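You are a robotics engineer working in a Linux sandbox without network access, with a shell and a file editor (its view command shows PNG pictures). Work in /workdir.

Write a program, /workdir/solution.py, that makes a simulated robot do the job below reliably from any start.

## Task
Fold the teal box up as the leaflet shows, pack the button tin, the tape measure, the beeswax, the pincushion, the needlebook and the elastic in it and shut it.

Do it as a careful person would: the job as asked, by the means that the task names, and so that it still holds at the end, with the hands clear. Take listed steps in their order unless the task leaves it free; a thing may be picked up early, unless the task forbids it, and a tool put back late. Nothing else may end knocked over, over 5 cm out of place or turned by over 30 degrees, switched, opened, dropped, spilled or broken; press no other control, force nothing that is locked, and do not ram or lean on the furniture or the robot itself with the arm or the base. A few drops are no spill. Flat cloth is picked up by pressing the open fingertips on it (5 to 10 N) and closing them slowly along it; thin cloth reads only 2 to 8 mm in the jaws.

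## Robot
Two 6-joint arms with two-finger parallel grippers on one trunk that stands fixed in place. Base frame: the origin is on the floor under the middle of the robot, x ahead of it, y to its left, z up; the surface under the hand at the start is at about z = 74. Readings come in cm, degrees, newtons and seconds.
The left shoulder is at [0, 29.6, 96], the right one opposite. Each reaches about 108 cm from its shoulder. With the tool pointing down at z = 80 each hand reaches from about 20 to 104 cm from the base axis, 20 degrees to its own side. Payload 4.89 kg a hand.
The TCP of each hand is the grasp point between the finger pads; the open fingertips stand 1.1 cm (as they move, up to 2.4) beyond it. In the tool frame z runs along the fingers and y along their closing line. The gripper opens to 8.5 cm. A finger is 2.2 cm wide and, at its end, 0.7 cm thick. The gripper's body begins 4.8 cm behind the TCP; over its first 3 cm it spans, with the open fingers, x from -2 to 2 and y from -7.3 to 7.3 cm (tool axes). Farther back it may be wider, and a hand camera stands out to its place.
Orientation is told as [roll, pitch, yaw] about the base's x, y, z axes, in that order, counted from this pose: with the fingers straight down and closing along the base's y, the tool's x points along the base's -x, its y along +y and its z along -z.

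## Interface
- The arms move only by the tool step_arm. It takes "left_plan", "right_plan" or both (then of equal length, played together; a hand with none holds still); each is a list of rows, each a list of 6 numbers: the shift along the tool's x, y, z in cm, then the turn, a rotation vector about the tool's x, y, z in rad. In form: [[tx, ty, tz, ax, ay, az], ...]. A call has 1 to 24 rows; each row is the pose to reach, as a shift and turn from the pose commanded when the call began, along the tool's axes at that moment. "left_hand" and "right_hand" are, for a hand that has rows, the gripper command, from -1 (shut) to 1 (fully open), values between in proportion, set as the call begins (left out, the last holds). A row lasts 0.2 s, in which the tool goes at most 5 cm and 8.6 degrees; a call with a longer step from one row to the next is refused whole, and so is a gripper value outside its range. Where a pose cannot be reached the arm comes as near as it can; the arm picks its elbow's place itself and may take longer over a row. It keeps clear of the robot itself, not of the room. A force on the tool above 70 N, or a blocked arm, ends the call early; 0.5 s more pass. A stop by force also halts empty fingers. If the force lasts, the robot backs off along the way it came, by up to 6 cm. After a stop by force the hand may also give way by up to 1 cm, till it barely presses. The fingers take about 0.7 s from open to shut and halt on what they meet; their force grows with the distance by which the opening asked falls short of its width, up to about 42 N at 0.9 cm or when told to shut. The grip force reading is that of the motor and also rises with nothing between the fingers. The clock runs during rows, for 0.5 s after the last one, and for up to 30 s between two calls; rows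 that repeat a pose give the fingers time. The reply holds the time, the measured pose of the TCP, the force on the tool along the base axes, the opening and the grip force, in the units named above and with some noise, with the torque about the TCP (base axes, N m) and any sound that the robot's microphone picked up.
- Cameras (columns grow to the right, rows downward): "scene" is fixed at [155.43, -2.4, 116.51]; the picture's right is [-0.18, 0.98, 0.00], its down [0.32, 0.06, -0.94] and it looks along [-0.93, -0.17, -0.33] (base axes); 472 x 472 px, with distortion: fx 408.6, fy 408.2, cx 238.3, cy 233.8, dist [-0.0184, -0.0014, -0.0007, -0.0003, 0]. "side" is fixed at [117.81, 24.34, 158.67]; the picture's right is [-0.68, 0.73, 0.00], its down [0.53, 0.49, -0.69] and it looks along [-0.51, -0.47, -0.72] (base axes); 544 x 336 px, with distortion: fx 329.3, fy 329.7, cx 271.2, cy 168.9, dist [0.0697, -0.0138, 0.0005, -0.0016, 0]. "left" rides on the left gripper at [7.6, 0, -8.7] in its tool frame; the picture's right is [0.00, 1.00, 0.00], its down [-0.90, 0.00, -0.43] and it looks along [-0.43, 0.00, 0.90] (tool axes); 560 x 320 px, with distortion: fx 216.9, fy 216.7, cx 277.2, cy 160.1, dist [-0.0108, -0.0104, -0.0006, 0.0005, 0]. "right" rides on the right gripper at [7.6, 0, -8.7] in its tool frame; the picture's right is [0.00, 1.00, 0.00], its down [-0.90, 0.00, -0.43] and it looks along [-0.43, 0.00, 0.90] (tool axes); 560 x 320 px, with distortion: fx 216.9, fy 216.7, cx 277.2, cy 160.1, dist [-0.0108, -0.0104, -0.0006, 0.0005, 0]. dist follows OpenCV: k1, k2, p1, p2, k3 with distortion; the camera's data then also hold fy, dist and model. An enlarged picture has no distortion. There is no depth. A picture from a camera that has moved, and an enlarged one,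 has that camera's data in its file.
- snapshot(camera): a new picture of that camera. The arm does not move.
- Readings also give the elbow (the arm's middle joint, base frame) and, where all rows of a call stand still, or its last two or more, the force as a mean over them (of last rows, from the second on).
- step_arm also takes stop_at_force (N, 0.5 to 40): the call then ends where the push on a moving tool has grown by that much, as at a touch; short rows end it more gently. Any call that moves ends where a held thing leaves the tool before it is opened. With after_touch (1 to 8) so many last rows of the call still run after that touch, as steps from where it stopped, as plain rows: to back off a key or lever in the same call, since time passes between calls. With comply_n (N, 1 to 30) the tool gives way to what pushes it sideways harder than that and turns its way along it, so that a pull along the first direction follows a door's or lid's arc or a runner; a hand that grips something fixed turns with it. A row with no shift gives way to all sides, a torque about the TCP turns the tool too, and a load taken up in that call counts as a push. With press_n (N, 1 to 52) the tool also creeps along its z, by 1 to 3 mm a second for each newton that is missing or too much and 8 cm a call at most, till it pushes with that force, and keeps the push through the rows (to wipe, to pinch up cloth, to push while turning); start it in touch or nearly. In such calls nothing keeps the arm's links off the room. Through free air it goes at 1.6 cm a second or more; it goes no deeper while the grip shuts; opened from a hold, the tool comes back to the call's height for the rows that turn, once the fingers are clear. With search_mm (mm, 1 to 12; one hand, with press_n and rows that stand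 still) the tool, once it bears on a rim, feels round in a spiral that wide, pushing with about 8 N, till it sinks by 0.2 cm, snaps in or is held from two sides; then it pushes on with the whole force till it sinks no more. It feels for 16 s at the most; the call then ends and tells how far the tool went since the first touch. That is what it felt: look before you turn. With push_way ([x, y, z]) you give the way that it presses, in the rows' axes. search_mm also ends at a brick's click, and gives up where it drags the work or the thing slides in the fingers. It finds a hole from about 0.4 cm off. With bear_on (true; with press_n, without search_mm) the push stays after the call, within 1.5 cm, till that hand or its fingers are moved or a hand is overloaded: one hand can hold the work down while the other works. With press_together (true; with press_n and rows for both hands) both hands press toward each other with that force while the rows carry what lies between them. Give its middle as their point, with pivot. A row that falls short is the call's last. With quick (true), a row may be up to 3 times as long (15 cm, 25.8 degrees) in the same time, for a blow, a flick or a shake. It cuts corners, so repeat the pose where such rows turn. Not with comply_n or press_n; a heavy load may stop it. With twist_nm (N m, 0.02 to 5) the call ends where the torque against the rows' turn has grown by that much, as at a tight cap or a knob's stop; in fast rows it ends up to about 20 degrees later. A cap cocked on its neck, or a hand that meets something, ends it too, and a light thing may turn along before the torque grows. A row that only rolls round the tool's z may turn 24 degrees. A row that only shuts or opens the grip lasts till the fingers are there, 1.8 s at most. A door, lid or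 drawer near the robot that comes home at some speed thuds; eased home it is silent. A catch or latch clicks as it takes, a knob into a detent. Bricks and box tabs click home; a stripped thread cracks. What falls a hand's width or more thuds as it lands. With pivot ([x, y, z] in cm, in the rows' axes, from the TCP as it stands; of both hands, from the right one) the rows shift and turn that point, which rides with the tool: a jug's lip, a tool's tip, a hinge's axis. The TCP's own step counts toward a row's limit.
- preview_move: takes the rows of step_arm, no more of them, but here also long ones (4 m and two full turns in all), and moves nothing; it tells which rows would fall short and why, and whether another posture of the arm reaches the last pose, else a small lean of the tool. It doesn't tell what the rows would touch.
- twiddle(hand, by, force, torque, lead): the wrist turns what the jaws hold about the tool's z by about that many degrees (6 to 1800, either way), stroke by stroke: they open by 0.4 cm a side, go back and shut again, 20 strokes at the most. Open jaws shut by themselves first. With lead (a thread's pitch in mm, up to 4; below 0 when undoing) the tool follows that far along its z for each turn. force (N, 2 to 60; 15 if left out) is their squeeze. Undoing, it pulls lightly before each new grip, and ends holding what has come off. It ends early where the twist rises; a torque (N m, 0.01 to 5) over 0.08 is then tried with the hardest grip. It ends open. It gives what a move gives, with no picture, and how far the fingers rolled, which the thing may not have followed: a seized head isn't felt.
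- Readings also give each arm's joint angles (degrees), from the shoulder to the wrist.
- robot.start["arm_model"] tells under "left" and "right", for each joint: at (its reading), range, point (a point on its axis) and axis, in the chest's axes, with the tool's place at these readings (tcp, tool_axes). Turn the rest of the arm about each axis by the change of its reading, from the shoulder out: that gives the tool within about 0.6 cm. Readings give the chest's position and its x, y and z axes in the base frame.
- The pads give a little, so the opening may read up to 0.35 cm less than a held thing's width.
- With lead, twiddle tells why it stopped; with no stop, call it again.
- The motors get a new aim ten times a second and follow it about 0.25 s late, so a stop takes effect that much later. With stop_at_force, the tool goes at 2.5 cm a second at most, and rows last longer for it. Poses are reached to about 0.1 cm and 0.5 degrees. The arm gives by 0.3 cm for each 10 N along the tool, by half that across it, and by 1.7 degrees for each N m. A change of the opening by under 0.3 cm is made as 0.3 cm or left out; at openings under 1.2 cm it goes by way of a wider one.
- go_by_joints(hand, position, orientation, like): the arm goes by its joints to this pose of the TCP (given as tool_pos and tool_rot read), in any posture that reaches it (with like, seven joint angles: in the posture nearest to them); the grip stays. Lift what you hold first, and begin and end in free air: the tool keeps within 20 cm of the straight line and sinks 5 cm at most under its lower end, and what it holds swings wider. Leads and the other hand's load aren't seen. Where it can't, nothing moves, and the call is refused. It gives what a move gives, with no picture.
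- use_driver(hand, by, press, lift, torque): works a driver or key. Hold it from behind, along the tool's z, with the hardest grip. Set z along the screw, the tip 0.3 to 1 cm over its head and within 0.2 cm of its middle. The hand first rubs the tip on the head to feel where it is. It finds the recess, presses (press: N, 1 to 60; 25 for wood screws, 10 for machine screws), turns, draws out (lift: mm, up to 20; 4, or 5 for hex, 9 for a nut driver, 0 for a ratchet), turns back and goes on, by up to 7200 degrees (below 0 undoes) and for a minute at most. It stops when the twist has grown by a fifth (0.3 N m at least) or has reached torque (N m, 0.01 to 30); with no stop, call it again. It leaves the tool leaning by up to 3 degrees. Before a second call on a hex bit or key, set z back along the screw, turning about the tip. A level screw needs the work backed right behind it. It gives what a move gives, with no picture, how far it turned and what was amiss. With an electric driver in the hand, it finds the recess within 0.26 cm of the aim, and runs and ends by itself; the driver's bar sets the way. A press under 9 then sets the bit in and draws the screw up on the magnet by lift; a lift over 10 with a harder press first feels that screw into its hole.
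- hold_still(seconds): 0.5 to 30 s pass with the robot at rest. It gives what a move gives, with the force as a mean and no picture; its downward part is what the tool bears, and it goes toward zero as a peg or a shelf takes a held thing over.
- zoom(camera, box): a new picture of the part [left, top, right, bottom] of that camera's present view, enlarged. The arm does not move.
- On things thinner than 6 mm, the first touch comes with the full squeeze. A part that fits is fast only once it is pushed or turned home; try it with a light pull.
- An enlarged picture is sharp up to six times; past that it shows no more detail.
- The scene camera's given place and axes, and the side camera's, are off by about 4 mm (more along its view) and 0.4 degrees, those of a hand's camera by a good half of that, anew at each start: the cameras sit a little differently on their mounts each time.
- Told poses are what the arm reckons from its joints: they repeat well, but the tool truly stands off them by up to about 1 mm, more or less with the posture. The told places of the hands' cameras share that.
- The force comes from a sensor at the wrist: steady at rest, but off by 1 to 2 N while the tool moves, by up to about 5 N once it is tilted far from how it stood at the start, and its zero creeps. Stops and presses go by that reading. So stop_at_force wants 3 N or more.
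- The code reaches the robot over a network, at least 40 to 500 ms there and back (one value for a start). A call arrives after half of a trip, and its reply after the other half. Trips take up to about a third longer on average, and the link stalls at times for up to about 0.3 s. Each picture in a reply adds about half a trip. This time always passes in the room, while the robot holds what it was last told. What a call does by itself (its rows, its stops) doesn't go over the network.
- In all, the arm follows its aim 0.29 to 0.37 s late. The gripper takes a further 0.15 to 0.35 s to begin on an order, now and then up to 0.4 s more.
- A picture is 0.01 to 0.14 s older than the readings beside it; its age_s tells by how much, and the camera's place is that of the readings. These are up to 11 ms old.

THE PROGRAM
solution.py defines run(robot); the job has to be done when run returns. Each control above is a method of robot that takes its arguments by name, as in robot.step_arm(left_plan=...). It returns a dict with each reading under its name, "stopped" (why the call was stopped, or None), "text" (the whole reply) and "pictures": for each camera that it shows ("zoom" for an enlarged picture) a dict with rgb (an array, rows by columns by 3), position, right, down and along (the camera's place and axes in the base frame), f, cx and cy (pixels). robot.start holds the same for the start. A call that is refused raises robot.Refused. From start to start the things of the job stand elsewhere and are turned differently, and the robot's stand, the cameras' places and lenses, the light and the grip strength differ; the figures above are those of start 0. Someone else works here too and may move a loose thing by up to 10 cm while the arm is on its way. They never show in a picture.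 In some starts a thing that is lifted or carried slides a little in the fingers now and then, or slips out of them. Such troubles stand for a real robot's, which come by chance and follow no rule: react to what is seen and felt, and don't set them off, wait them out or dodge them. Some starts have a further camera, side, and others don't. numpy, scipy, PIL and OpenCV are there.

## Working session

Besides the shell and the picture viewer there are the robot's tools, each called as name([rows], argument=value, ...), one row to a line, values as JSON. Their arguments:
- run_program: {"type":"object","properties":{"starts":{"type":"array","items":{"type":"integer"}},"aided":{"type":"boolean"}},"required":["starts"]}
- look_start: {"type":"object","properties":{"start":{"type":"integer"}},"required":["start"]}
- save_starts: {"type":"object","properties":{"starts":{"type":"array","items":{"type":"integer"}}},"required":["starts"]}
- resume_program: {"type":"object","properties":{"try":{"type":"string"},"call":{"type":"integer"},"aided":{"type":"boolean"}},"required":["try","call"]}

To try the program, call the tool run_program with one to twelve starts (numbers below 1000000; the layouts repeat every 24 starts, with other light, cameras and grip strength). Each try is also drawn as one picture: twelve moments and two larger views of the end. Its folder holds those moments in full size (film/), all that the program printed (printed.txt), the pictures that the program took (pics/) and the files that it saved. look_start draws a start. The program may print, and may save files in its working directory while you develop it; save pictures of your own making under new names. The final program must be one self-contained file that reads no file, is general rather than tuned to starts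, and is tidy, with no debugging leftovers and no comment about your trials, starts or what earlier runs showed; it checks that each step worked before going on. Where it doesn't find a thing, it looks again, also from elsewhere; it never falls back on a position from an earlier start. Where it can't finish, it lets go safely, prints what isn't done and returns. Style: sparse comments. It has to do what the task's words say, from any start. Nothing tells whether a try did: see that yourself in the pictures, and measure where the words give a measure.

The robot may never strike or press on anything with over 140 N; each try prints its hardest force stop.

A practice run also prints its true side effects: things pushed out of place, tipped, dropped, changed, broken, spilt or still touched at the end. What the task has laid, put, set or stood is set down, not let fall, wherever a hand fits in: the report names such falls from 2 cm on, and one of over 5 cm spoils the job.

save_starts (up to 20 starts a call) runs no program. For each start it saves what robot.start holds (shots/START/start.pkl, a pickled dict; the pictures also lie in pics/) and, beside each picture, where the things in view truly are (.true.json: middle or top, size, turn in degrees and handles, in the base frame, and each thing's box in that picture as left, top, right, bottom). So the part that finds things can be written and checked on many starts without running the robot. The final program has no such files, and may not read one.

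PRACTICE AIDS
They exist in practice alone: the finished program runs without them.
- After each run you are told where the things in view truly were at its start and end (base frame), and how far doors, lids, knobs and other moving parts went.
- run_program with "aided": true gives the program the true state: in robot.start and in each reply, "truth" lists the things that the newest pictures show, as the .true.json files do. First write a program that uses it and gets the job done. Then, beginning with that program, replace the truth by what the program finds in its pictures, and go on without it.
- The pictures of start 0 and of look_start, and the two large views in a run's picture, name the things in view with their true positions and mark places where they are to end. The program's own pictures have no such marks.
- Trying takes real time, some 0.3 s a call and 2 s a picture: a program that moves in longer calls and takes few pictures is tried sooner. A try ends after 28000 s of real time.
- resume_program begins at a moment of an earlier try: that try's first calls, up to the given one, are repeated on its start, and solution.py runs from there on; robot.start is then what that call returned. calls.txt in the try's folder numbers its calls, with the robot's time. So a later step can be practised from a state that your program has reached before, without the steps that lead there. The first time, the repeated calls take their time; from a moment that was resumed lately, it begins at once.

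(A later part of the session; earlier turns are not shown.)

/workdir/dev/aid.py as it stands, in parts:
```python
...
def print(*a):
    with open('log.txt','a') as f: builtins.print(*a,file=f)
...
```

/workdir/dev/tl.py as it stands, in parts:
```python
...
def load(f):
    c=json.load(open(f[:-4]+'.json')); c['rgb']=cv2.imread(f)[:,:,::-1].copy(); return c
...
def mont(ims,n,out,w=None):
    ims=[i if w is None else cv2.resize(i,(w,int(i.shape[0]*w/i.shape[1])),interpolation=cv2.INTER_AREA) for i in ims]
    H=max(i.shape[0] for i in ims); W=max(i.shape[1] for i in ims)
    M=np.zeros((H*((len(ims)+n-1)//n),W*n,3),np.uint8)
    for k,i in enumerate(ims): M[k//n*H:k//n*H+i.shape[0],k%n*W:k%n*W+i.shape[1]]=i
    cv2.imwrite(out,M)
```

```bash
cd /workdir && cat dev/job.py
```

```text
Thing = namedtuple('Thing', 'width length height spot yaw lean')
THINGS = {
    'button tin': Thing(4.6, 0, 1.9, (3.7, -5.9), 130, 36),
    'tape measure': Thing(4.6, 0, 1.7, (-1.0, -0.3), 175, 18),
    'beeswax': Thing(3.8, 0, 1.7, (3.8, 6.3), 235, 36),
    'pincushion': Thing(4.6, 0, 2.0, (4.2, 0.4), 178, 21),
    'needlebook': Thing(3.8, 5.6, 1.7, (-3.9, -4.9), 53, 33),
    'elastic': Thing(3.0, 5.6, 1.7, (-4.3, 4.0), 180, 18),
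}
WORKPLACE = (37.5, -8.8, 0.0)
MAT = (88.0, 41.0)


class Job:
    def __init__(self, robot):
        self.arms = Arms(robot)
        self.eyes = Eyes(robot)
        self.table = self.front_hand = self.holding = None
        self.headroom = 13.0
        self.done = []

    @property
    def box(self):
        return self.eyes.box

    @property
    def angle(self):
        return self.eyes.angles

    # Moving about

    def over(self, hand, pose, height=None):
        """The way up, across and down to a pose."""
        (p, R), (q, Q) = self.arms.aim[hand], pose
        z = self.table.origin[2] + (height or self.headroom)
        up, above = (np.r_[p[:2], max(z, p[2])], R), (np.r_[q[:2], max(z, q[2])], Q)
        return [up] * int(z > p[2]) + self.arms.across(hand, up, above) + [pose] * int(z > q[2])

    def travel(self, hand, pose, height=None, **options):
        if self.holding and self.holding[0] == hand:
            self.release()
        self.arms.go(hand, *self.over(hand, pose, height), **options)
        if self.arms.settle(hand):
            self.arms.go(hand, pose)

    def lift_off(self, hand, by=3.0):
        self.arms.go(hand, self.arms.shifted(hand, by * EZ), step=1.5)

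    def park(self, hand, x=-8.0, y=13.0, **options):
        """Takes a hand up beside the box, keeping the forearm over the mat."""
        p = self.table.local(self.box.origin) + [x, y * OUTWARD[hand], 22.0]
        p[1] = max(p[1], 13 - MAT[1])
        self.travel(hand, self.table.pose(p, attitude(), (0, 0, 0)), **options)

    def look(self, hand, x=-8.0):
        self.park(hand, x, 8.0, grip=OPEN)
        self.eyes.follow(hand); dbg(self, hand, 'look')

    def bear(self, hand, pose_at, force):
        """Presses down with shut fingers and leaves the push on."""
        arms = self.arms
        zero = arms.force(hand)
        arms.go(hand, pose_at(-0.45), step=0.4)
        f = arms.force(hand) - zero
        if f[2] < 4:
            raise Trouble('nothing under the fingers to hold')
        arms.go(hand, arms.shifted(hand, np.r_[f[:2] * 0.025 * force / f[2], (f[2] - force) * 0.04]), step=0.4)
        arms.go(hand, press_n=force, push_way=(-arms.aim[hand][1][2]).tolist(), bear_on=True); dbg(self, hand, 'hold', 2)

    def hold(self, hand, x, y, force=32.0):
        """Holds the card down on the mat."""
        s = OUTWARD[hand]
        if self.holding == (hand, x, y) and self.arms.force(hand)[2] > force - 12:
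            return
        if self.holding and self.holding[0] != hand or self.box.local(self.arms.aim[OTHER[hand]][0])[1] * s > -7:
            self.park(OTHER[hand], x - 5)

        def pose_at(z):
            return self.box.pose([x, y * s, CARD + z], attitude(-90 * s, 22, s * EY), (1.1, 0, TIP))

        self.travel(hand, pose_at(0.5), grip=0)
        self.holding = hand, x, y
        self.bear(hand, pose_at, force)

    def release(self):
        if self.holding:
            hand, self.holding = self.holding[0], None
            self.lift_off(hand, 4)
            self.arms.aim[hand] = self.arms.pose(hand)

    def back_off(self):
        """Takes both hands up and away from whatever they touch."""
        self.holding = None
        for hand in HANDS:
            self.arms.aim[hand] = self.arms.pose(hand)
            if self.arms.width(hand) > 0.4:
                self.arms.go(hand, grip=self.arms.width(hand) + 1.2, rest=3)
            self.lift_off(hand, max(0.5, self.table.origin[2] + self.headroom - self.arms.aim[hand][0][2]))
            self.arms.settle(hand)

    def ensure(self, what, done, action, hand, x=-8.0, tries=4):
        """Repeats an action until the pictures show that it has worked."""
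        for attempt in range(tries):
            if done():
                return
            try:
                action(attempt)
            except Trouble as trouble:
                print(f'{what}: {trouble}')
                self.back_off()
                self.park(OTHER[hand], x)
            self.look(hand, x)
        if not done():
            raise Trouble(f'could not {what}')

    # Placing the blank

    def survey(self):
        self.table = self.eyes.survey(self)
        far = self.table.world([MAT[0], -MAT[1] / 2, 0])
        self.front_hand = min(HANDS, key=lambda h: np.linalg.norm(self.arms.chains[h].points[0] - far))

    def slide(self, goal):
        """Drags the blank over the mat under two fingertips."""
        arms, box = self.arms, self.box
        shift, by = goal.origin - box.origin, wrap(goal.yaw - box.yaw)
        spots = {self.front_hand: [10, 5], OTHER[self.front_hand]: [-17, 5]}
        spots['right'][1] = np.clip(19 - MAT[1] - self.table.local(box.world([spots['right'][0], 0, 0]))[1], -4, 5)

        def pose(hand, frame, z):
            R = turn(EZ, self.table.yaw - box.yaw) @ attitude(0, 20 if hand == 'left' else 5, EY)
            return frame.pose([*spots[hand], z], R, (0, FINGER * (hand == 'left'), TIP))

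        self.park(self.front_hand, 4)
        for hand in reversed(spots):
            self.travel(hand, pose(hand, box, 1.2), grip=0)
        arms.move({h: [pose(h, box, CARD - 0.35)] for h in HANDS}, step=0.5); dbg(self, 'left', 'slide', 2); dbg(self, 'right', 'slide', 2)
        frames = [Frame(box.origin + shift * t, box.yaw + by * t) for t in np.linspace(0, 1.08, 16)[1:]]
        arms.move({h: [pose(h, f, CARD - 0.35) for f in frames] for h in HANDS}, rest=1)
        arms.move({h: [arms.shifted(h, 3 * EZ)] for h in HANDS}, step=1.5)
        self.eyes.box = goal
        self.park(self.front_hand, 4)

    def place_blank(self):
        goal = Frame(self.table.world(WORKPLACE), self.table.yaw)

        def there():
            off = goal.local(self.box.origin)
            return -0.8 < off[0] < 1.5 and abs(off[1]) < 0.8 and abs(wrap(self.box.yaw - goal.yaw)) < 2.5

        self.ensure('slide the blank into reach', there, lambda _: self.slide(goal), OTHER[self.front_hand], -14, 5)

    # Folding

    def catch_edge(self, hand, at, length, out, push, clear):
        """Stands a finger on the mat and presses it against a panel's edge; gives its height, the edge's place and the give."""
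        arms, box = self.arms, self.box
        zero = arms.force(hand)
        for v in (-0.1, -0.4):
            arms.go(hand, at(length + clear, v), step=0.3)
            f = (arms.force(hand) - zero)[2]
            if f > 2.0:
                v += 0.04 * (f - 1.5)
                break
        if v > 0.25:
            raise Trouble('the finger came down on the card')
        u = length - 0.4
        for _ in range(4):
            arms.go(hand, at(u, v), step=0.3)
            f = (arms.force(hand) - zero) @ box.axes @ out
            if f > push - 1.5:
                give = (arms.pose(hand)[0] - at(u, v)[0]) @ box.axes @ out; dbg(self, hand, 'edge v %.2f shift %.2f' % (v, u + give - length), 2)
                return v, u + give - length, give
            u -= GIVE * (push - f)
        raise Trouble('missed the edge of a panel')

    def lift_edge(self, hand, at, length, out, push=12.0, clear=0.8):
        """Lifts a flat panel by friction on its edge and lets it spring back part of the way."""
        self.travel(hand, at(length + clear, 0.8), grip=0)
        v, shift, give = self.catch_edge(hand, at, length, out, push, clear)
        up = [at(shift + (length - give) * cosd(a), v + length * sind(a)) for a in range(4, 61, 4)]
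        back = [at(shift + (length + r) * cosd(a), v + length * sind(a)) for a, r in ((52, -0.2), (44, 0), (36, 0.4), (30, 1.6))]
        self.arms.go(hand, *up, *back, step=1)

    def fold_panel(self, hand, name, hinge, out, length, angle, yaw=0.0, dwell=0.0):
        """Lifts a panel and pushes it over to `angle` by its outer face, which leaves a crease."""
        arms, box = self.arms, self.box
        hinge = np.r_[hinge, 0.0]
        nail = TIP * EZ - FINGER * attitude(yaw).T @ out
        r, now = length - 1.15, self.angle[name]

        def at(u, v, lean=0.0):
            return box.pose(hinge + u * out + v * EZ, attitude(yaw, lean, out), nail)

        def shove(a):
            if a < 90:
                return at(length * cosd(a) + 0.15 * sind(a), length * sind(a) - 1.0)
            return at(r * cosd(a) + 0.15 * sind(a), 0.15 + r * sind(a) - 0.15 * cosd(a), (a - 90) / 5)

        first = max(22, min(now, 90) - 15)
        if now < 22:
            self.lift_edge(hand, at, length, out)
        else:
            self.travel(hand, at(length + 1.0, length + 1.0), grip=0)
        self.eyes.expect(name, 0.58 * angle)
        arms.go(hand, at(length + 1.0, max(1.0, length * sind(first) - 1.0)),
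                *map(shove, np.arange(first, angle, 8)), shove(angle), step=1.2, rest=1); dbg(self, hand, 'fold', 2)
        if dwell:
            arms.wait(dwell)
        arms.go(hand, *map(shove, np.linspace(angle, 55, 7)), at(length, length + 2), step=2)

    def fold_ear(self, hand, end, pinch):
        """Sweeps an ear round with one finger and pinches it flat against its side wall."""
        arms, box, s = self.arms, self.box, OUTWARD[hand]
        root, span = np.array([8.35 * end, 9.65 * s, 0.0]), 7.0

        def at(along, inward, width=span, lean=0.0, z=2.3):
            return box.pose(root + [end * along, -s * inward, z], attitude(0, lean, EY), (0, 0, tip_reach(width)))

        def sweep(a):
            back = 0.75 * np.interp(a, [70, 110], [1, 0])
            return at(4.2 * cosd(a) + 1.1 * sind(max(a, 0)), 4.2 * sind(a) - back - span / 2)

        self.travel(hand, at(3.3, -span / 2 - 5.4, lean=8), 10, grip=span)
        self.eyes.expect(f'{hand} {"front" if end > 0 else "back"} ear', 90)
        arms.go(hand, *map(sweep, np.linspace(-30, 130, 17)), at(-3.6, -0.2), step=1.5)
        arms.go(hand, at(-3.6, 0.4, pinch), grip=pinch, rest=5); dbg(self, hand, 'pinched', 2)
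        arms.go(hand, *[arms.aim[hand]] * 3, at(-3.6, 1.3, 3.3), at(-3.6, 1.3, 3.3, z=8.0), grip=3.3, step=1.2)

    def fold_side(self, hand):
        side, s = f'{hand} side', OUTWARD[hand]
        ears = {1: f'{hand} front ear', -1: f'{hand} back ear'}

        def wall(attempt):
            self.hold(OTHER[hand], 0, 4.5)
            self.fold_panel(hand, side, [0, 9.65 * s], s * EY, 5.35, min(168, 161 + 4 * attempt), dwell=3 + 3 * attempt)

        def turn_in(attempt):
            self.hold(OTHER[hand], 0, 4.5)
            for end, ear in ears.items():
                if self.angle[ear] < 78:
                    self.fold_ear(hand, end, 1.4 - 0.2 * attempt)

        self.ensure(f'fold up the {side}', lambda: self.angle[side] > 80, wall, hand)
        self.ensure(f'turn in the {hand} ears', lambda: all(self.angle[e] >= 78 for e in ears.values()), turn_in, hand)

    def lift_front(self, hand):
        def at(u, v):
            return self.box.pose([8.65 + u + 1.1, 0, v], attitude())

        self.lift_edge(hand, at, 5.5, EX, clear=2.3)
        self.eyes.expect('front wall', 29)
        self.arms.go(hand, at(7.5, 4), at(7.5, 11))

    def tuck_front(self, hand):
        """Pushes the front wall up with one finger, rolls the inner wall over with the other and pinches it home."""
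        arms, box = self.arms, self.box
        yaw = -90 * OUTWARD[hand]
        outward = attitude(yaw).T @ EX

        def at(x, z, width, lean=0.0):
            return box.pose([x, 0, z], attitude(yaw, lean, EX), outward * width / 2 + tip_reach(width) * EZ)

        def wall(a):
            return at(8.65 + 4.4 * cosd(a) + 0.15 * sind(a), 0.15 + 4.4 * sind(a) - 0.15 * cosd(a), 8.0,
                      np.interp(a, [30, 80], [25, 42]))

        self.travel(hand, at(15.5, 1.2, 8.0, 25), grip=8.0)
        arms.go(hand, *map(wall, range(20, 91, 10)), step=1.2)
        arms.go(hand, at(9.0, 4.55, 6.4, 42), grip=6.4, rest=2)
        arms.go(hand, at(9.0, 4.55, 4.8, 42), grip=4.8, rest=2)
        arms.go(hand, at(8.8, 4.5, 4.8, 15), at(8.8, 4.4, 4.8), swing=5)
        arms.go(hand, at(8.8, 3.3, 4.8), step=0.4); dbg(self, hand, 'down', 2)
        for width, z in ((3.7, 2.6), (2.8, 2.2)):
            arms.go(hand, at(8.9, z, width), grip=width, rest=3)
        arms.go(hand, at(8.85, 0.9, 2.8), step=0.4); dbg(self, hand, 'low', 2)
        x = 8.85
        for _ in range(4):
            arms.go(hand, at(x, 0.9, arms.width(hand) - 0.4), grip=0, rest=5); dbg(self, hand, 'shut', 1)
            if arms.width(hand) < 1.15:
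                break
            # The tabs drag on the floor: pulling out and up works them toward their slots.
            width = arms.width(hand) - 0.5
            arms.go(hand, at(x + 0.35, 1.1, width, 3), at(x + 0.65, 1.3, width, 6), at(x + 1.05, 1.5, width, 9),
                    step=0.1, swing=1.0, rest=5); dbg(self, hand, 'pulled', 1)
            arms.go(hand, at(x + 0.5, 1.2, arms.width(hand)), step=0.3, rest=2)
            x = box.local(arms.tip(hand))[0] + arms.width(hand) / 2
            arms.go(hand, at(x, 0.9, arms.width(hand)), grip=arms.width(hand) + 0.5, rest=3)
        else:
            raise Trouble('the tabs did not reach their slots')
        arms.go(hand, at(x + 0.1, 0.5, 1.0), step=0.2, rest=4); dbg(self, hand, 'pushed', 1)
        for name in ('front wall', 'wall top', 'inner wall'):
            self.eyes.expect(name, 90)
        arms.go(hand, grip=3.5, rest=3)
        self.lift_off(hand, 7)

    def seat_front(self, hand):
        R = attitude(-90 * OUTWARD[hand])
        self.travel(hand, self.box.pose([8.3, 0, 6.4], R), grip=0)
        zero = self.arms.force(hand)
        self.arms.go(hand, self.box.pose([8.3, 0, 4.6], R), step=0.4, rest=4); dbg(self, hand, 'seat', 1)
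        if (self.arms.force(hand) - zero)[2] < 8:
            raise Trouble('the front wall gave way')
        self.lift_off(hand)

    def fold_front(self):
        hand = self.front_hand

        def holding(step):
            def action(attempt):
                self.hold(OTHER[hand], -3.3, 4.5, 44)
                step(attempt)
            return action

        def crease(attempt):
            self.fold_panel(hand, 'wall top', [14.1, 0], EX, 5.65, 160, -90 * OUTWARD[hand], 2 + 3 * attempt)

        def roll(_):
            if self.angle['front wall'] < 18:
                self.lift_front(hand)
            else:
                self.tuck_front(hand)

        def rolled():
            return self.angle['front wall'] > 80 and self.angle['wall top'] + self.angle['inner wall'] > 168

        self.ensure('crease the inner wall', lambda: self.angle['wall top'] > 70, holding(crease), hand, 0)
        self.ensure('roll the front wall over the ears', rolled, holding(roll), hand, 0, 5)
        self.seat_front(hand)
        self.look(hand)
        if not rolled():
            raise Trouble('the front wall sprang open')

    def crease_lid(self):
        def wing(hand):
            def action(attempt):
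                self.hold(OTHER[hand], -19.5, 3.5)
                self.fold_panel(hand, f'{hand} wing', [-20.7, 9.2 * OUTWARD[hand]], OUTWARD[hand] * EY, 4.3, 170,
                                dwell=3 + 4 * attempt)
            return action

        def flap(attempt):
            self.hold('right', -19.5, 3.5)
            self.fold_panel('left', 'flap', [-30.25, 0], -EX, 4.35, 92 + 8 * attempt, yaw=-90)

        for hand in ('right', 'left'):
            self.ensure(f'fold the {hand} wing', lambda: self.angle[f'{hand} wing'] > 87, wing(hand), hand, -24)
        self.ensure("fold the lid's flap", lambda: self.angle['flap'] > 42, flap, 'left', -26)

    def raise_back(self, _):
        """Takes the lid by a wing and swings the back wall up."""
        arms, box, hand, now = self.arms, self.box, 'right', self.angle['back wall']

        def at(a, depth=1.6):
            return box.pose([-8.65, -9.2, 0.15] + turn(EY, a) @ [-13.0, 0, depth], attitude(0, a - 35, EX))

        self.hold('left', 3, 4.5)
        self.travel(hand, at(now, 6.0), grip=4.0)
        arms.go(hand, at(now), step=1.5)
        arms.go(hand, grip=0, rest=3); dbg(self, hand, 'wing', 2)
        self.headroom = 20.0
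        self.eyes.expect('back wall', 29)
        arms.go(hand, *map(at, np.arange(now + 6, 85, 6)), *[at(88)] * 3, *map(at, range(80, 39, -8)))
        arms.go(hand, *[arms.aim[hand]] * 3, at(40, 8.0), grip=4.0, step=2)

    # Packing

    def reaching(self, point, yaw, lean, width):
        """The pose that has a thing, standing at `point`, between the fingertips."""
        toward = turn(EZ, yaw) @ EX
        R = attitude(yaw, lean, toward)
        return point - 0.8 * sind(lean) * toward + (0.25 + 1.1 * sind(lean)) * EZ - tip_reach(width) * R[:, 2], R

    def choose_grasp(self, hand, name, seen):
        """The turn and lean that reach a thing with the forearm over the mat and the fingers clear of the rest."""
        thing, chain, options = THINGS[name], self.arms.chains[hand], []
        natural = heading(chain.points[0] - seen.point)
        if thing.length:
            along = natural + wrap(seen.yaw - natural, 180)
            yaws = [(along + d, 3 * abs(d) + 0.3 * abs(along - natural)) for d in (0, -4, 4, -8, 8, -12, 12)]
        else:
            yaws = [(natural + d, abs(d)) for d in range(-78, 79, 6)]
        for yaw, cost in yaws:
            across = turn(EZ, yaw) @ EY * (thing.width / 2 + 1.5)
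            gap = min([np.linalg.norm(seen.point + s * across - other.point) for s in (1, -1)
                       for n, other in self.eyes.things.items() if n != name and n not in self.done] + [9])
            options += [(cost + 2 * extra + 60 * max(0, 4.0 - gap), yaw, thing.lean + extra) for extra in (0, 4, 8, 14, 22)]
        roll = np.sign(chain.solve(self.reaching(self.box.origin, self.placing_yaw(hand, name), thing.lean, thing.width))[5])
        for same_side in (True, False):
            for _, yaw, lean in sorted(options):
                pose = self.reaching(seen.point, yaw, lean, thing.width + 2.4)
                if lean <= 46 and chain.reaches(pose) and chain.reaches((pose[0] + 7 * EZ, pose[1])):
                    q = chain.solve(pose)
                    if self.table.local(chain.forward(q)[2][3])[1] > 2.5 - MAT[1] and (q[5] * roll > 0) == same_side:
                        return yaw, lean
        raise Trouble(f'the {name} is out of reach')

    def placing_yaw(self, hand, name):
        return self.box.yaw - OUTWARD[hand] * THINGS[name].yaw

    def pick(self, hand, name):
        arms, thing = self.arms, THINGS[name]
        span = thing.width + 2.4
        seen = self.eyes.things[name]
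        for _ in range(4):
            yaw, lean = self.choose_grasp(hand, name, seen)
            self.travel(hand, self.reaching(seen.point + 7 * EZ, yaw, lean, span), 10, grip=span)
            before, seen = seen, self.find(hand, name)
            if np.linalg.norm((seen.point - before.point)[:2]) < 1.5 and (not thing.length or abs(wrap(seen.yaw - before.yaw, 180)) < 6):
                break
        else:
            raise Trouble(f'the {name} does not stay in one place')
        arms.go(hand, self.reaching(seen.point + 3.5 * EZ, yaw, lean, span), self.reaching(seen.point + 0.9 * EZ, yaw, lean, span), step=1.5)
        if not arms.feel(hand, -2.4 * EZ):
            raise Trouble('nothing under the fingers')
        ground = seen.point + (arms.pose(hand)[0] - self.reaching(seen.point, yaw, lean, span)[0] + 0.25)[2] * EZ; dbg(self, hand, 'ground %.2f yaw %.0f lean %.0f' % (ground[2], yaw, lean), 1)
        if ground[2] > self.table.origin[2] + 1.5:
            raise Trouble(f'a finger came down on the {name}')
        arms.go(hand, self.reaching(ground, yaw, lean, thing.width))
        arms.go(hand, grip=thing.width - 0.6, rest=4); dbg(self, hand, 'gripped gf %.0f' % arms.reply[hand + '_gripper_force'], 1)
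        if not thing.width - 0.52 < arms.width(hand) < thing.width + 0.5:
            raise Trouble(f'the {name} is not between the fingers')
        return yaw, lean

    def find(self, hand, name):
        seen = self.eyes.find(hand, name)
        if seen is None:
            raise Trouble(f'the {name} is not where it was')
        return seen

    def pack(self, name):
        arms, hand, thing = self.arms, self.front_hand, THINGS[name]
        yaw, lean = self.pick(hand, name)
        held = arms.width(hand)
        spot = self.box.world([thing.spot[0], -OUTWARD[hand] * thing.spot[1], CARD])
        end_yaw = self.placing_yaw(hand, name)
        up = arms.shifted(hand, 2.8 * EZ)
        above = self.reaching(spot + 6.5 * EZ, end_yaw, lean, thing.width)
        way = [(np.r_[p[:2], np.interp(self.box.local(p)[0], [13, 21], [above[0][2], up[0][2]])], R)
               for p, R in arms.across(hand, up, above)]
        arms.go(hand, up, step=0.8, carrying=True)
        arms.go(hand, *way, step=4.8, carrying=True); dbg(self, hand, 'above', 1)
        if arms.width(hand) < held - 0.25:
            raise Trouble(f'the {name} slipped out')
        arms.go(hand, arms.shifted(hand, -4.0 * EZ), step=1.0, carrying=True)
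        arms.feel(hand, -3.0 * EZ, 3.5, carrying=True)
        left = (arms.pose(hand)[0] - above[0])[2] + 6.5; dbg(self, hand, 'set %.2f' % left, 1)
        arms.go(hand, grip=thing.width + 0.7, rest=3)
        self.lift_off(hand, 7.5)

    def pack_all(self):
        hand = self.front_hand
        self.park(OTHER[hand], -16, 32)
        self.eyes.list_things(self)
        for name in THINGS:
            self.pack(name)
            self.done.append(name)
            self.travel(hand, self.box.pose([3, 0, 20], attitude(180 + 25 * OUTWARD[hand]), (0, 0, 0)), 14, grip=OPEN)
            self.eyes.follow(hand); dbg(self, hand, 'look')

    # Shutting

    def hold_corner(self, hand):
        s = OUTWARD[hand]

        def pose_at(z):
            return self.box.pose([9.2, 9.15 * s, 5.6 + z], attitude(0, 38, s * EY), (0, FINGER * s, TIP))

        self.travel(hand, pose_at(0.6), grip=0)
        self.holding = hand, 9.2, 9.15
        self.bear(hand, pose_at, 22.0)

    def back_up(self, hand):
        """Moves a hand from the front corner round to the back wall, as a stop."""
        arms, box, s = self.arms, self.box, OUTWARD[hand]
        self.release()
        R = attitude(-90 * s, 30, -EX)
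        nail = attitude(-90 * s).T @ EX * FINGER + TIP * EZ
        arms.go(hand, box.pose([6, 15 * s, 12], attitude(0, 25, s * EY)), box.pose([-14, 14 * s, 11], R), box.pose([-12, 0, 7], R))
        arms.settle(hand)
        arms.go(hand, box.pose([-10.5, 0, 4.0], R, nail), box.pose([-8.8, 0, 4.0], R, nail), step=1)

    def shut_lid(self, _):
        """One finger pushes the lid over, the other bends the flap and leads it in behind the front wall."""
        arms, box, hand = self.arms, self.box, self.front_hand
        yaw = -90 * OUTWARD[hand]
        forward = attitude(yaw).T @ EX
        wall_now, lid_now = self.angle['back wall'], self.angle['lid']

        def way(a):
            return np.array([sind(a), 0, cosd(a)])

        def on_lid(wall, lid, v):
            return np.array([-8.65, 0, 0.15]) + 5.3 * way(wall - 90) + (16.3 - v) * way(lid) + 0.15 * way(lid - 90)

        def at(point, lean, width):
            return box.pose(point, attitude(yaw, lean, EX), -forward * width / 2 + tip_reach(width) * EZ)

        def pushed(lid, v, lean, width):
            return at(on_lid(np.interp(lid, [0, 20], [87, 89]), lid, v), lean, width)

        def astride(lid, flap, width=4.4):
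            hinge = on_lid(88, lid, 0)
            front = hinge - 0.15 * way(lid - 90) + 2.9 * way(lid + flap) + 0.15 * way(lid + flap - 90)
            lean = lid - 90 + np.degrees(np.arcsin((hinge - front) @ way(lid - 90) / width))
            return at(front - width * way(90 + lean), lean, width)

        self.hold_corner(OTHER[hand])
        top = on_lid(wall_now, wall_now + lid_now - 90, 0) + 4.35 * way(wall_now + lid_now + self.angle['flap'] - 90)
        self.travel(hand, at(top + EZ + 4.2 * way(-110), -20, OPEN), 26, grip=OPEN)
        arms.go(hand, at(top + 5.5 * way(160) + 3.5 * way(-110), -20, OPEN), step=1.5)
        arms.go(hand, *[at(on_lid(a, a - 90, 1.8), np.interp(a, [30, 90], [-30, -15]), OPEN)
                        for a in np.linspace(wall_now - 2, 87, 11)],
                *[pushed(a, np.interp(a, [0, 30], [1.8, 3.0]), -15 - a / 12, OPEN) for a in range(4, 61, 4)]); dbg(self, hand, 'lid60', 1)
        self.back_up(OTHER[hand])
        arms.go(hand, pushed(60, 2.5, -15, 4.4), grip=4.4, step=0.7, rest=2)
        arms.go(hand, astride(61, 60), astride(63, 80), astride(65, 93), astride(67, 104), swing=4, rest=2); dbg(self, hand, 'flap104', 1)
        arms.go(hand, *[astride(a, 104) for a in range(70, 79, 2)], step=0.4); dbg(self, hand, 'in', 1)
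        arms.go(hand, pushed(79, 4.2, -20, 4.4), swing=5)
        arms.go(hand, *[pushed(a, 4.2, -20, 4.4) for a in (83, 87, 90)], rest=5); dbg(self, hand, 'shut', 1)
        for name in ('back wall', 'lid', 'flap'):
            self.eyes.expect(name, 90)
        self.lift_off(hand, 8)
        arms.go(OTHER[hand], *[arms.shifted(OTHER[hand], box.axes @ by) for by in (-3 * EX, [-5, -12 * OUTWARD[hand], 4])])
        self.park(OTHER[hand], -12, 24)

    def work(self):
        self.survey()
        self.place_blank()
        for hand in HANDS:
            self.fold_side(hand)
        self.fold_front()
        self.crease_lid()
        self.ensure('raise the back wall', lambda: self.angle['back wall'] > 18, self.raise_back, 'right', -18)
        self.pack_all()
        self.ensure('shut the lid', lambda: self.angle['lid'] > 84, self.shut_lid, self.front_hand, tries=1)
```

```bash
cd /workdir && cat dev/aid.py dev/x5.py dev/x3.py dev/fake.py dev/tl.py; cat vw.sh
```

```text
import pickle,traceback,builtins
def print(*a):
    with open('log.txt','a') as f: builtins.print(*a,file=f)
def guard(f):
    try: f(); builtins.print('END')
    except Trouble as t: print('TROUBLE',t); builtins.print('TROUBLE',t)
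    except Exception as e: print(traceback.format_exc()); builtins.print('CRASH',repr(e))
np.set_printoptions(precision=2,suppress=True,linewidth=200)
class Spy:
    def __init__(s,robot,n0=0): s._r=robot; s.clock=0; s.start=robot.start; s.n=n0; s.Refused=robot.Refused; s.cams=dict(robot.start.get('pictures',{})); s.th={}
    def __getattr__(s,name):
        f=getattr(s._r,name)
        def call(**k):
            r=f(**k); s.n+=1; s.clock=r.get('clock') or s.clock
            for t in r.get('truth') or []: s.th[t['name']]=t
            if name=='snapshot': s.cams[k['camera']]=r['pictures'][k['camera']]
            ex=[l for l in r['text'].split('\n') if l and not l.startswith(('clock','left_','right_','chest','left joints','right joints','hardest press','stops so far')) and 'as was asked' not in l]
            if ex and name not in ('zoom','snapshot'): print(' !',s.n,str(ex)[2:150].replace('; the commanded pose is now the measured one',''))
            return r
        return call
TR={'left side':'right side','right side':'left side','left front ear':'right front ear','right front ear':'left front ear','left back ear':'right back ear','right back ear':'left back ear','front wall':'front wall','wall top':'wall top','inner wall':'inner wall','back wall':'back wall','lid':'lid','flap':'lid flap','left wing':'right lid wing','right wing':'left lid wing'}
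SH=dict(zip(TR,'P N PF NF PB NB FW WT IW BW LID FL PW NW'.split()))
PIV={'left side':(0,-9.65),'right side':(0,9.65),'front wall':(8.65,0),'back wall':(-8.65,0)}
def true_state(truth):
    T={t['name']:t for t in truth}; ang={k:T['teal box '+v]['now'] for k,v in TR.items() if 'teal box '+v in T}
    if 'teal box' not in T: return None,ang
    b=T['teal box']; yaw=b['yaw']-90; A=[[0,0]];Q=[b['centre'][:2]]
    for n,p in PIV.items():
        if 'teal box '+n in T: A.append(p);Q.append(T['teal box '+n]['pivot'][:2])
    A=np.array(A,float);Q=np.array(Q); a=A-A.mean(0); q=Q-Q.mean(0)
    if len(A)>2: yaw=np.degrees(np.arctan2((a[:,0]*q[:,1]-a[:,1]*q[:,0]).sum(),(a*q).sum()))
    o=Q.mean(0)-turn(EZ,yaw)[:2,:2]@A.mean(0)
    return Frame([o[0],o[1],74.07],yaw),ang
Seen=namedtuple('Seen','point yaw')
class Eyes:
    def __init__(s,robot): s.robot=robot; s.box=None; s.angles={k:0. for k in TR}; s.things={}; s.shown={}
    def expect(s,name,a): s.angles[name]=a
    def shot(s,cam,tag,box=None):
        r=s.robot.zoom(camera=cam,box=box) if box else s.robot.snapshot(camera=cam); p=dict(r['pictures']['zoom' if box else cam]); n=s.robot.n
        cv2.imwrite('L%03d.png'%n,p.pop('rgb')[:,:,::-1])
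        pickle.dump(dict(cam=cam,tag=tag,pic=p,truth=r.get('truth'),prior=dict(s.angles),reply={k:v for k,v in r.items() if k.startswith(HANDS)}),open('L%03d.pkl'%n,'wb'))
        return r
    def follow(s,hand):
        r=s.shot(hand,'look'); b,a=true_state(r['truth']); s.box=b or s.box; s.angles.update(a)
    def survey(s,job):
        r=s.shot('scene','survey'); s.box,a=true_state(r['truth']); T=s.robot.th
        yaw=wrap(T['elastic']['yaw']-177); f=Frame(np.r_[T['elastic']['centre'][:2],74.07],yaw)
        job.table=t=Frame(f.world([20-93,2+13,0]),yaw); x=t.local(s.box.origin)[0]
        for h,p,y in (('left',[x-8,2,30],-90),('right',[x+4,-22,30],90)):
            job.travel(h,t.pose(p,attitude(0),(0,0,0)),34,grip=OPEN); s.shot(h,'survey')
        for h,p,y in (('left',[x-8,-3,26],-90),('right',[x-4,-26,28],90)):
            job.travel(h,t.pose(p,attitude(y),(0,0,0)),26); s.shot(h,'survey')
        return t
    def note(s,r):
        for t in r['truth']:
            if t['name'] in THINGS: s.things[t['name']]=Seen(np.r_[t['centre'][:2],t['foot_top_z'][0]],t['yaw'])
    def list_things(s,job):
        h=job.front_hand; job.travel(h,job.table.pose([66,-21,16],attitude(180+8*OUTWARD[h],30,-EX),(0,0,0)),grip=OPEN); s.note(s.shot(h,'things')); s.note(s.shot('scene','things'))
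    def find(s,hand,name):
        r=s.shot(hand,name); s.note(r)
        return s.things[name] if any(t['name']==name for t in r['truth']) else None
LEVEL=[1]
def dbg(job,hand,tag,level=0):
    if level>LEVEL[0]: return
    a=job.arms; b=job.box; e=job.eyes; sp=a.robot
    if tag=='look':
        ch=' '.join('%s=%.0f'%(SH[k],v) for k,v in e.angles.items() if abs(v-e.shown.get(k,0))>2.5); e.shown.update({k:v for k,v in e.angles.items() if abs(v-e.shown.get(k,0))>2.5})
        print(sp.n,'t%.0f'%sp.clock,'box',job.table.local(b.origin)[:2],'%.1f'%wrap(b.yaw-job.table.yaw),ch)
    else: print(sp.n,hand[0],tag,b.local(a.tip(hand)).round(1),'F',(a.force(hand)@b.axes).round(0),'w',a.width(hand),'H%.0f'%a.force(OTHER[hand])[2])
def view(job,cam,P,rad,name):
    sp=job.arms.robot
    if cam not in sp.cams: sp.snapshot(camera=cam)
    c=sp.cams[cam]; d=np.asarray(P,float)-c['position']; z=d@c['along']; u,v=c['f']*(d@c['right'])/z+c['cx'],c['f']*(d@c['down'])/z+c['cy']; h,w=c['rgb'].shape[:2]
    a=c['f']*rad/z; b=a*w/h
    r=sp.zoom(camera=cam,box=[int(x) for x in [max(0,u-b),max(0,v-a),min(w,u+b),min(h,v+a)]])
    im=r['pictures']['zoom']['rgb'][:,:,::-1].copy(); cv2.putText(im,'%d %s'%(sp.n,name),(4,16),0,.55,(0,0,255),2)
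    cv2.imwrite('v%03d.png'%sp.n,im)
    return r
def resume(robot,n,holding=None,headroom=13.0,cam='left',**angles):
    job=Job(Spy(robot,n)); e=job.eyes; sp=job.arms.robot
    for c in ('scene',cam): r=sp.snapshot(camera=c); b,a=true_state(r['truth']); e.box=b or e.box; e.angles.update(a); e.note(r)
    e.angles.update({k.replace('_',' '):v for k,v in angles.items()}); job.holding=holding; job.headroom=headroom; job.front_hand='right'
    return job
def show(job,hand,tag,P=(0,0,3),rad=13,cam='side',only=None):
    r=view(job,cam,job.box.world(P),rad,tag); b,a=true_state(r['truth'])
    dbg(job,hand,tag+' '+' '.join('%s=%.0f'%(SH[k],v) for k,v in a.items() if (SH[k] in only if only else abs(v)>.6))+(' box%s'%job.box.local(b.origin)[:2].round(1) if b else ''))
def run(robot):
    guard(Job(Spy(robot)).work)
def run(robot):
    job=resume(robot,41,('right',0,4.5)); job.table=Frame([20,2,74.07],0); arms=job.arms; box=job.box; hand='left'; s=1
    def body():
      for end in (1,-1):
        root, span = np.array([8.35 * end, 9.65 * s, 0.0]), 7.0
        def at(along, inward, width=span, lean=0.0, z=2.3):
            return box.pose(root + [end * along, -s * inward, z], attitude(0, lean, EY), (0, 0, tip_reach(width)))
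        def sweep(a):
            back = 0.75 * np.interp(a, [70, 110], [1, 0])
            return at(4.2 * cosd(a) + 1.1 * sind(max(a, 0)), 4.2 * sind(a) - back - span / 2)
        sh=lambda t: show(job,hand,t,(9*end,9,3),9,'scene',['P','PF','PB','FW','BW'])
        job.travel(hand, at(3.3, -span / 2 - 5.4, lean=8), 10, grip=span); sh('start')
        for a in range(-30,130,30):
            arms.go(hand, *map(sweep, (a,a+10,a+20)), step=1.5); sh('a%d'%(a+20))
        arms.go(hand, at(-3.6, -0.2), step=1.5)
        arms.go(hand, at(-3.6, 0.4, 1.4), grip=1.4, rest=5); sh('pinch')
        arms.go(hand, *[arms.aim[hand]] * 3, at(-3.6, 1.3, 3.3), at(-3.6, 1.3, 3.3, z=8.0), grip=3.3, step=1.2)
    guard(body)
# dry run: perfect arms, no physics; checks reach, row limits and clearances.  fake.py START [every]
import pickle,sys,json,glob,os,inspect
exec(''.join(open('/workdir/dev/%s.py'%n).read() for n in ('core','job','aid')))
print=builtins.print; LEVEL[0]=-1; V=len(sys.argv)>3; EVERY=int(sys.argv[2]) if len(sys.argv)>2 else 3
def spheres(ch,q):
    c,C,pts,ax=ch.forward(q); el,w1,w2=pts[2],pts[3],pts[4]; wc=c-24.2*C[:,2]; out=[]
    def seg(a,b,r):
        for t in np.linspace(0,1,max(2,int(np.linalg.norm(b-a)/2.5))): out.append(np.r_[a+(b-a)*t,r])
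    lat=(w2-w1)/np.linalg.norm(w2-w1); d=(wc-w2)/np.linalg.norm(wc-w2)
    seg(el,w1,4.2); seg(w1-1.5*lat,w2,4.2); seg(w2-1.5*d,wc,4.2); seg(wc-1.5*C[:,2],c-9*C[:,2],4.0)
    seg(c-9.6*C[:,2]+7.3*C[:,0],c-9.6*C[:,2]-3.4*C[:,0],2.4); seg(c-6*C[:,2]+5*C[:,1],c-6*C[:,2]-5*C[:,1],2.3); seg(c-6*C[:,2],c+1*C[:,2],1.5)
    return np.array(out)
def gap(A,B): return (np.linalg.norm(A[:,None,:3]-B[None,:,:3],axis=2)-A[:,None,3]-B[None,:,3]).min()
LF=np.array([[x,-58.5+13.5*t,74+26.5*t,0] for x in np.arange(27,69.1,2) for t in np.linspace(0,1,14)]+[[x,-39.3-9*t,74+19*t,0] for x in (36,60) for t in np.linspace(0,1,10)]+[[x,-38-13.5*t,74+26.5*t,0] for x in np.arange(71,114.1,2) for t in np.linspace(0,1,14)])+[-20,-2,-74.07,0]
class Fake:
    class Refused(Exception): pass
    def __init__(s,n):
        s.start=pickle.load(open(f'/workdir/shots/{n}/start.pkl','rb')); s.r=dict(s.start); s.r['text']=''; s.t=0; s.a=Arms(s); s.log={}; s.k=0; s.th={}; s.n=0; s.cams={}
        s.truth=list({t['name']:t for f in glob.glob(f'/workdir/shots/{n}/pics/*.true.json') for t in json.load(open(f))['things']}.values()); s.th={t['name']:t for t in s.truth}
        s.P={h:s.a.pose(h) for h in HANDS}; s.q={h:s.a.chains[h].solve(s.P[h]) for h in HANDS}; s.sp={h:spheres(s.a.chains[h],s.q[h]) for h in HANDS}
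    def hold_still(s,seconds): s.t+=seconds; return s.r
    def step_arm(s,**k):
        names=[f.function for f in inspect.stack(0) if f.function not in ('step_arm','play','move','go','<module>','work','ensure','action','<lambda>','feel')]; tag='<'.join(names[:3])
        L=s.log.setdefault(tag,[99,99,99,0,0]); s.r=dict(s.r); s.r['stopped']=None; hs=[h for h in HANDS if h+'_plan' in k]; P0=dict(s.P); n=len(k[hs[0]+'_plan']); assert n<=24
        for i in range(n):
            s.k+=1
            for h in hs:
                row=np.array(k[h+'_plan'][i]); p,R=P0[h]; new=(p+R@row[:3],R@Rotation.from_rotvec(row[3:]).as_matrix())
                assert np.linalg.norm(new[0]-s.P[h][0])<5 and np.degrees(np.linalg.norm(rotvec(new[1].T@s.P[h][1])))<8.6
                s.P[h]=new
                if s.k%EVERY and i<n-1: continue
                q=s.a.chains[h].solve(new)
                if q is None or abs(q[5])>175 or abs(q[5]-s.q[h][5])>90: L[3]+=1; V and print(tag,h,job.table.local(new[0]).round(0),np.round(np.hstack(yaw_and_tilt(new[1]))),None if q is None else q.round(0),s.q[h][5].round(0))
                if q is not None: s.q[h]=q; s.sp[h]=spheres(s.a.chains[h],q); L[2]=min(L[2],q[2])
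            if s.k%EVERY and i<n-1: continue
            lf=LF.copy(); lf[:,:3]=job.table.world(LF[:,:3]); L[0]=min(L[0],*[gap(s.sp[h],lf) for h in hs]); L[1]=min(L[1],gap(s.sp['left'],s.sp['right']))
        for h in hs:
            s.r[h+'_tool_pos']=s.P[h][0]; s.r[h+'_tool_rot']=Rotation.from_matrix(s.P[h][1]@DOWN).as_euler('xyz',degrees=True); s.r[h+'_joint angles']=np.insert(s.q[h],2,0)
            if h+'_hand' in k: s.r[h+'_grip_width']=(k[h+'_hand']+1)*4.25+0.2
            s.r[h+'_ft_force']=[0,0,50]
        if 'stop_at_force' in k:
            h=hs[0]; s.P[h]=(P0[h][0]-1.15*EZ,P0[h][1]); s.r[h+'_tool_pos']=s.P[h][0]; s.r['stopped']='as was asked'
        s.t+=0.2*n+0.8; L[4]+=0.2*n+0.8; s.n+=1; return s.r
Eyes.shot=lambda s,*a,**k:{'truth':s.robot.truth}
Eyes.follow=lambda s,h:None
Job.bear=lambda s,h,p,f:s.arms.go(h,p(0))
Job.catch_edge=lambda s,*a:(0,0,0.6)
Job.seat_front=lambda s,h:None
_cg=Job.choose_grasp
def cg(s,h,n,seen):
    r=_cg(s,h,n,seen); print(n,np.round(r),s.arms.chains[h].solve(s.reaching(seen.point,*r,5)).round(0)) if V else 0; return r
Job.choose_grasp=cg
if os.environ.get('ONLY'): Job.work=lambda s:(s.survey(),s.place_blank())
rb=Fake(int(sys.argv[1])); job=Job(rb)
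try: job.work()
except Trouble as t: print('TROUBLE',t)
print('time %.0f calls %d'%(rb.t,rb.n))
for t,L in rb.log.items():
    if L[0]<3 or L[1]<3 or L[2]<12 or L[3]: print('%-45s leaflet %.1f arms %.1f elbow %.0f unreachable %d'%(t,*L[:4]))
import json,numpy as np,cv2,glob,pickle
def load(f):
    c=json.load(open(f[:-4]+'.json')); c['rgb']=cv2.imread(f)[:,:,::-1].copy(); return c
def project(c,P):
    P=np.asarray(P,float); d=P-np.array(c['position'])
    z=d@np.array(c['along']); x=d@np.array(c['right'])/z; y=d@np.array(c['down'])/z
    if c.get('dist') is not None:
        k1,k2,p1,p2,k3=c['dist']; r2=x*x+y*y; g=1+k1*r2+k2*r2*r2+k3*r2**3
        x,y=x*g+2*p1*x*y+p2*(r2+2*x*x),y*g+p1*(r2+2*y*y)+2*p2*x*y
    return np.stack([c['f']*x+c['cx'],c.get('fy',c['f'])*y+c['cy']],-1)
def ortho(c,ctr,yaw,xr,yr,z,s):
    X,Y=np.meshgrid(np.arange(xr[0],xr[1],1/s),np.arange(yr[1],yr[0],-1/s))
    a=np.radians(yaw)
    P=np.stack([ctr[0]+X*np.cos(a)-Y*np.sin(a),ctr[1]+X*np.sin(a)+Y*np.cos(a),X*0+z],-1)
    uv=project(c,P).astype(np.float32)
    return cv2.remap(c['rgb'],uv[...,0],uv[...,1],cv2.INTER_CUBIC)
def mont(ims,n,out,w=None):
    ims=[i if w is None else cv2.resize(i,(w,int(i.shape[0]*w/i.shape[1])),interpolation=cv2.INTER_AREA) for i in ims]
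    H=max(i.shape[0] for i in ims); W=max(i.shape[1] for i in ims)
    M=np.zeros((H*((len(ims)+n-1)//n),W*n,3),np.uint8)
    for k,i in enumerate(ims): M[k//n*H:k//n*H+i.shape[0],k%n*W:k%n*W+i.shape[1]]=i
    cv2.imwrite(out,M)
#!/bin/bash
# montage of the latest run's v*.png : vw.sh cols width [first last]
cd /workdir; python3 - "$@" <<'P'
import sys; sys.path.insert(0,'dev')
from tl import *
d=sorted(glob.glob('runs/*'))[-1]; F=sorted(glob.glob(d+'/v*.png')); a=[int(x) for x in sys.argv[1:]]
if len(a)>2: F=[f for f in F if a[2]<=int(f[-7:-4])<=a[3]]
mont([cv2.imread(f) for f in F],a[0],'dev/a.png',a[1])
P
```

```bash
cd /workdir && ls runs/040_start14/L*.png | wc -l && python3 - <<'P'
import sys; sys.path.insert(0,'dev')
from tl import *
F=sorted(glob.glob('runs/040_start14/L*.png'))
for f in F:
    d=pickle.load(open(f[:-4]+'.pkl','rb')); print(f[-8:],d['cam'],d['tag'],np.round(d['pic']['position'],1))
print(d['pic'].keys(), d['pic'])
mont([cv2.imread(f) for f in F[:18]],3,'dev/a.png',560)
P
```

```text
30
L001.png scene survey [154.9  70.6 115.7]
L003.png left survey [ 48.5   4.  112.8]
L005.png right survey [ 60.4 -20.1 112.7]
L007.png left survey [ 56.    6.6 108.8]
L009.png right survey [ 60.1 -31.7 110.8]
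L018.png left look [ 35.9   1.3 104.8]
L032.png left look [ 42.6   0.5 104.8]
L042.png left look [ 42.7   0.5 104.8]
L058.png right look [ 42.5 -15.7 104.7]
L069.png right look [ 42.6 -15.7 104.7]
L084.png right look [ 50.6 -15.7 104.8]
L092.png right look [ 50.5 -15.7 104.8]
L113.png right look [ 50.6 -15.8 104.7]
L119.png right look [ 42.7 -15.6 104.7]
L131.png right look [ 26.8 -15.7 104.7]
L144.png right look [ 26.5 -15.4 104.8]
L160.png left look [ 26.6   0.7 104.8]
L169.png left look [ 24.4   0.5 104.9]
L184.png right look [ 32.7 -15.6 104.8]
L191.png right things [ 88.1 -20.2 101.3]
L192.png scene things [154.9  70.6 115.7]
L194.png right button tin [102.4 -31.4  95.4]
L206.png right look [ 67.8 -11.  102.8]
L208.png right tape measure [ 97.3 -22.4  94.5]
L220.png right look [ 67.9 -10.9 102.7]
L224.png right beeswax [102.4 -12.9  95.6]
L237.png right look [ 67.8 -10.9 102.7]
L240.png right pincushion [ 94.5 -32.3  95.3]
L252.png right look [ 67.7 -10.7 102.7]
L254.png right needlebook [103.1 -22.1  95.7]
dict_keys(['position', 'right', 'down', 'along', 'f', 'cx', 'cy', 'fy', 'dist', 'model', 'age_s']) {'position': array([103.06, -22.1 ,  95.67]), 'right': array([-0.0694, -0.9976,  0.0016]), 'down': array([-0.9895,  0.0686, -0.1268]), 'along': array([ 0.1263, -0.0104, -0.992 ]), 'f': 216.9, 'cx': 277.2, 'cy': 160.1, 'fy': 216.7, 'dist': array([-0.0108, -0.0104, -0.0006,  0.0005,  0.    ]), 'model': 'radial', 'age_s': 0.035}
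```

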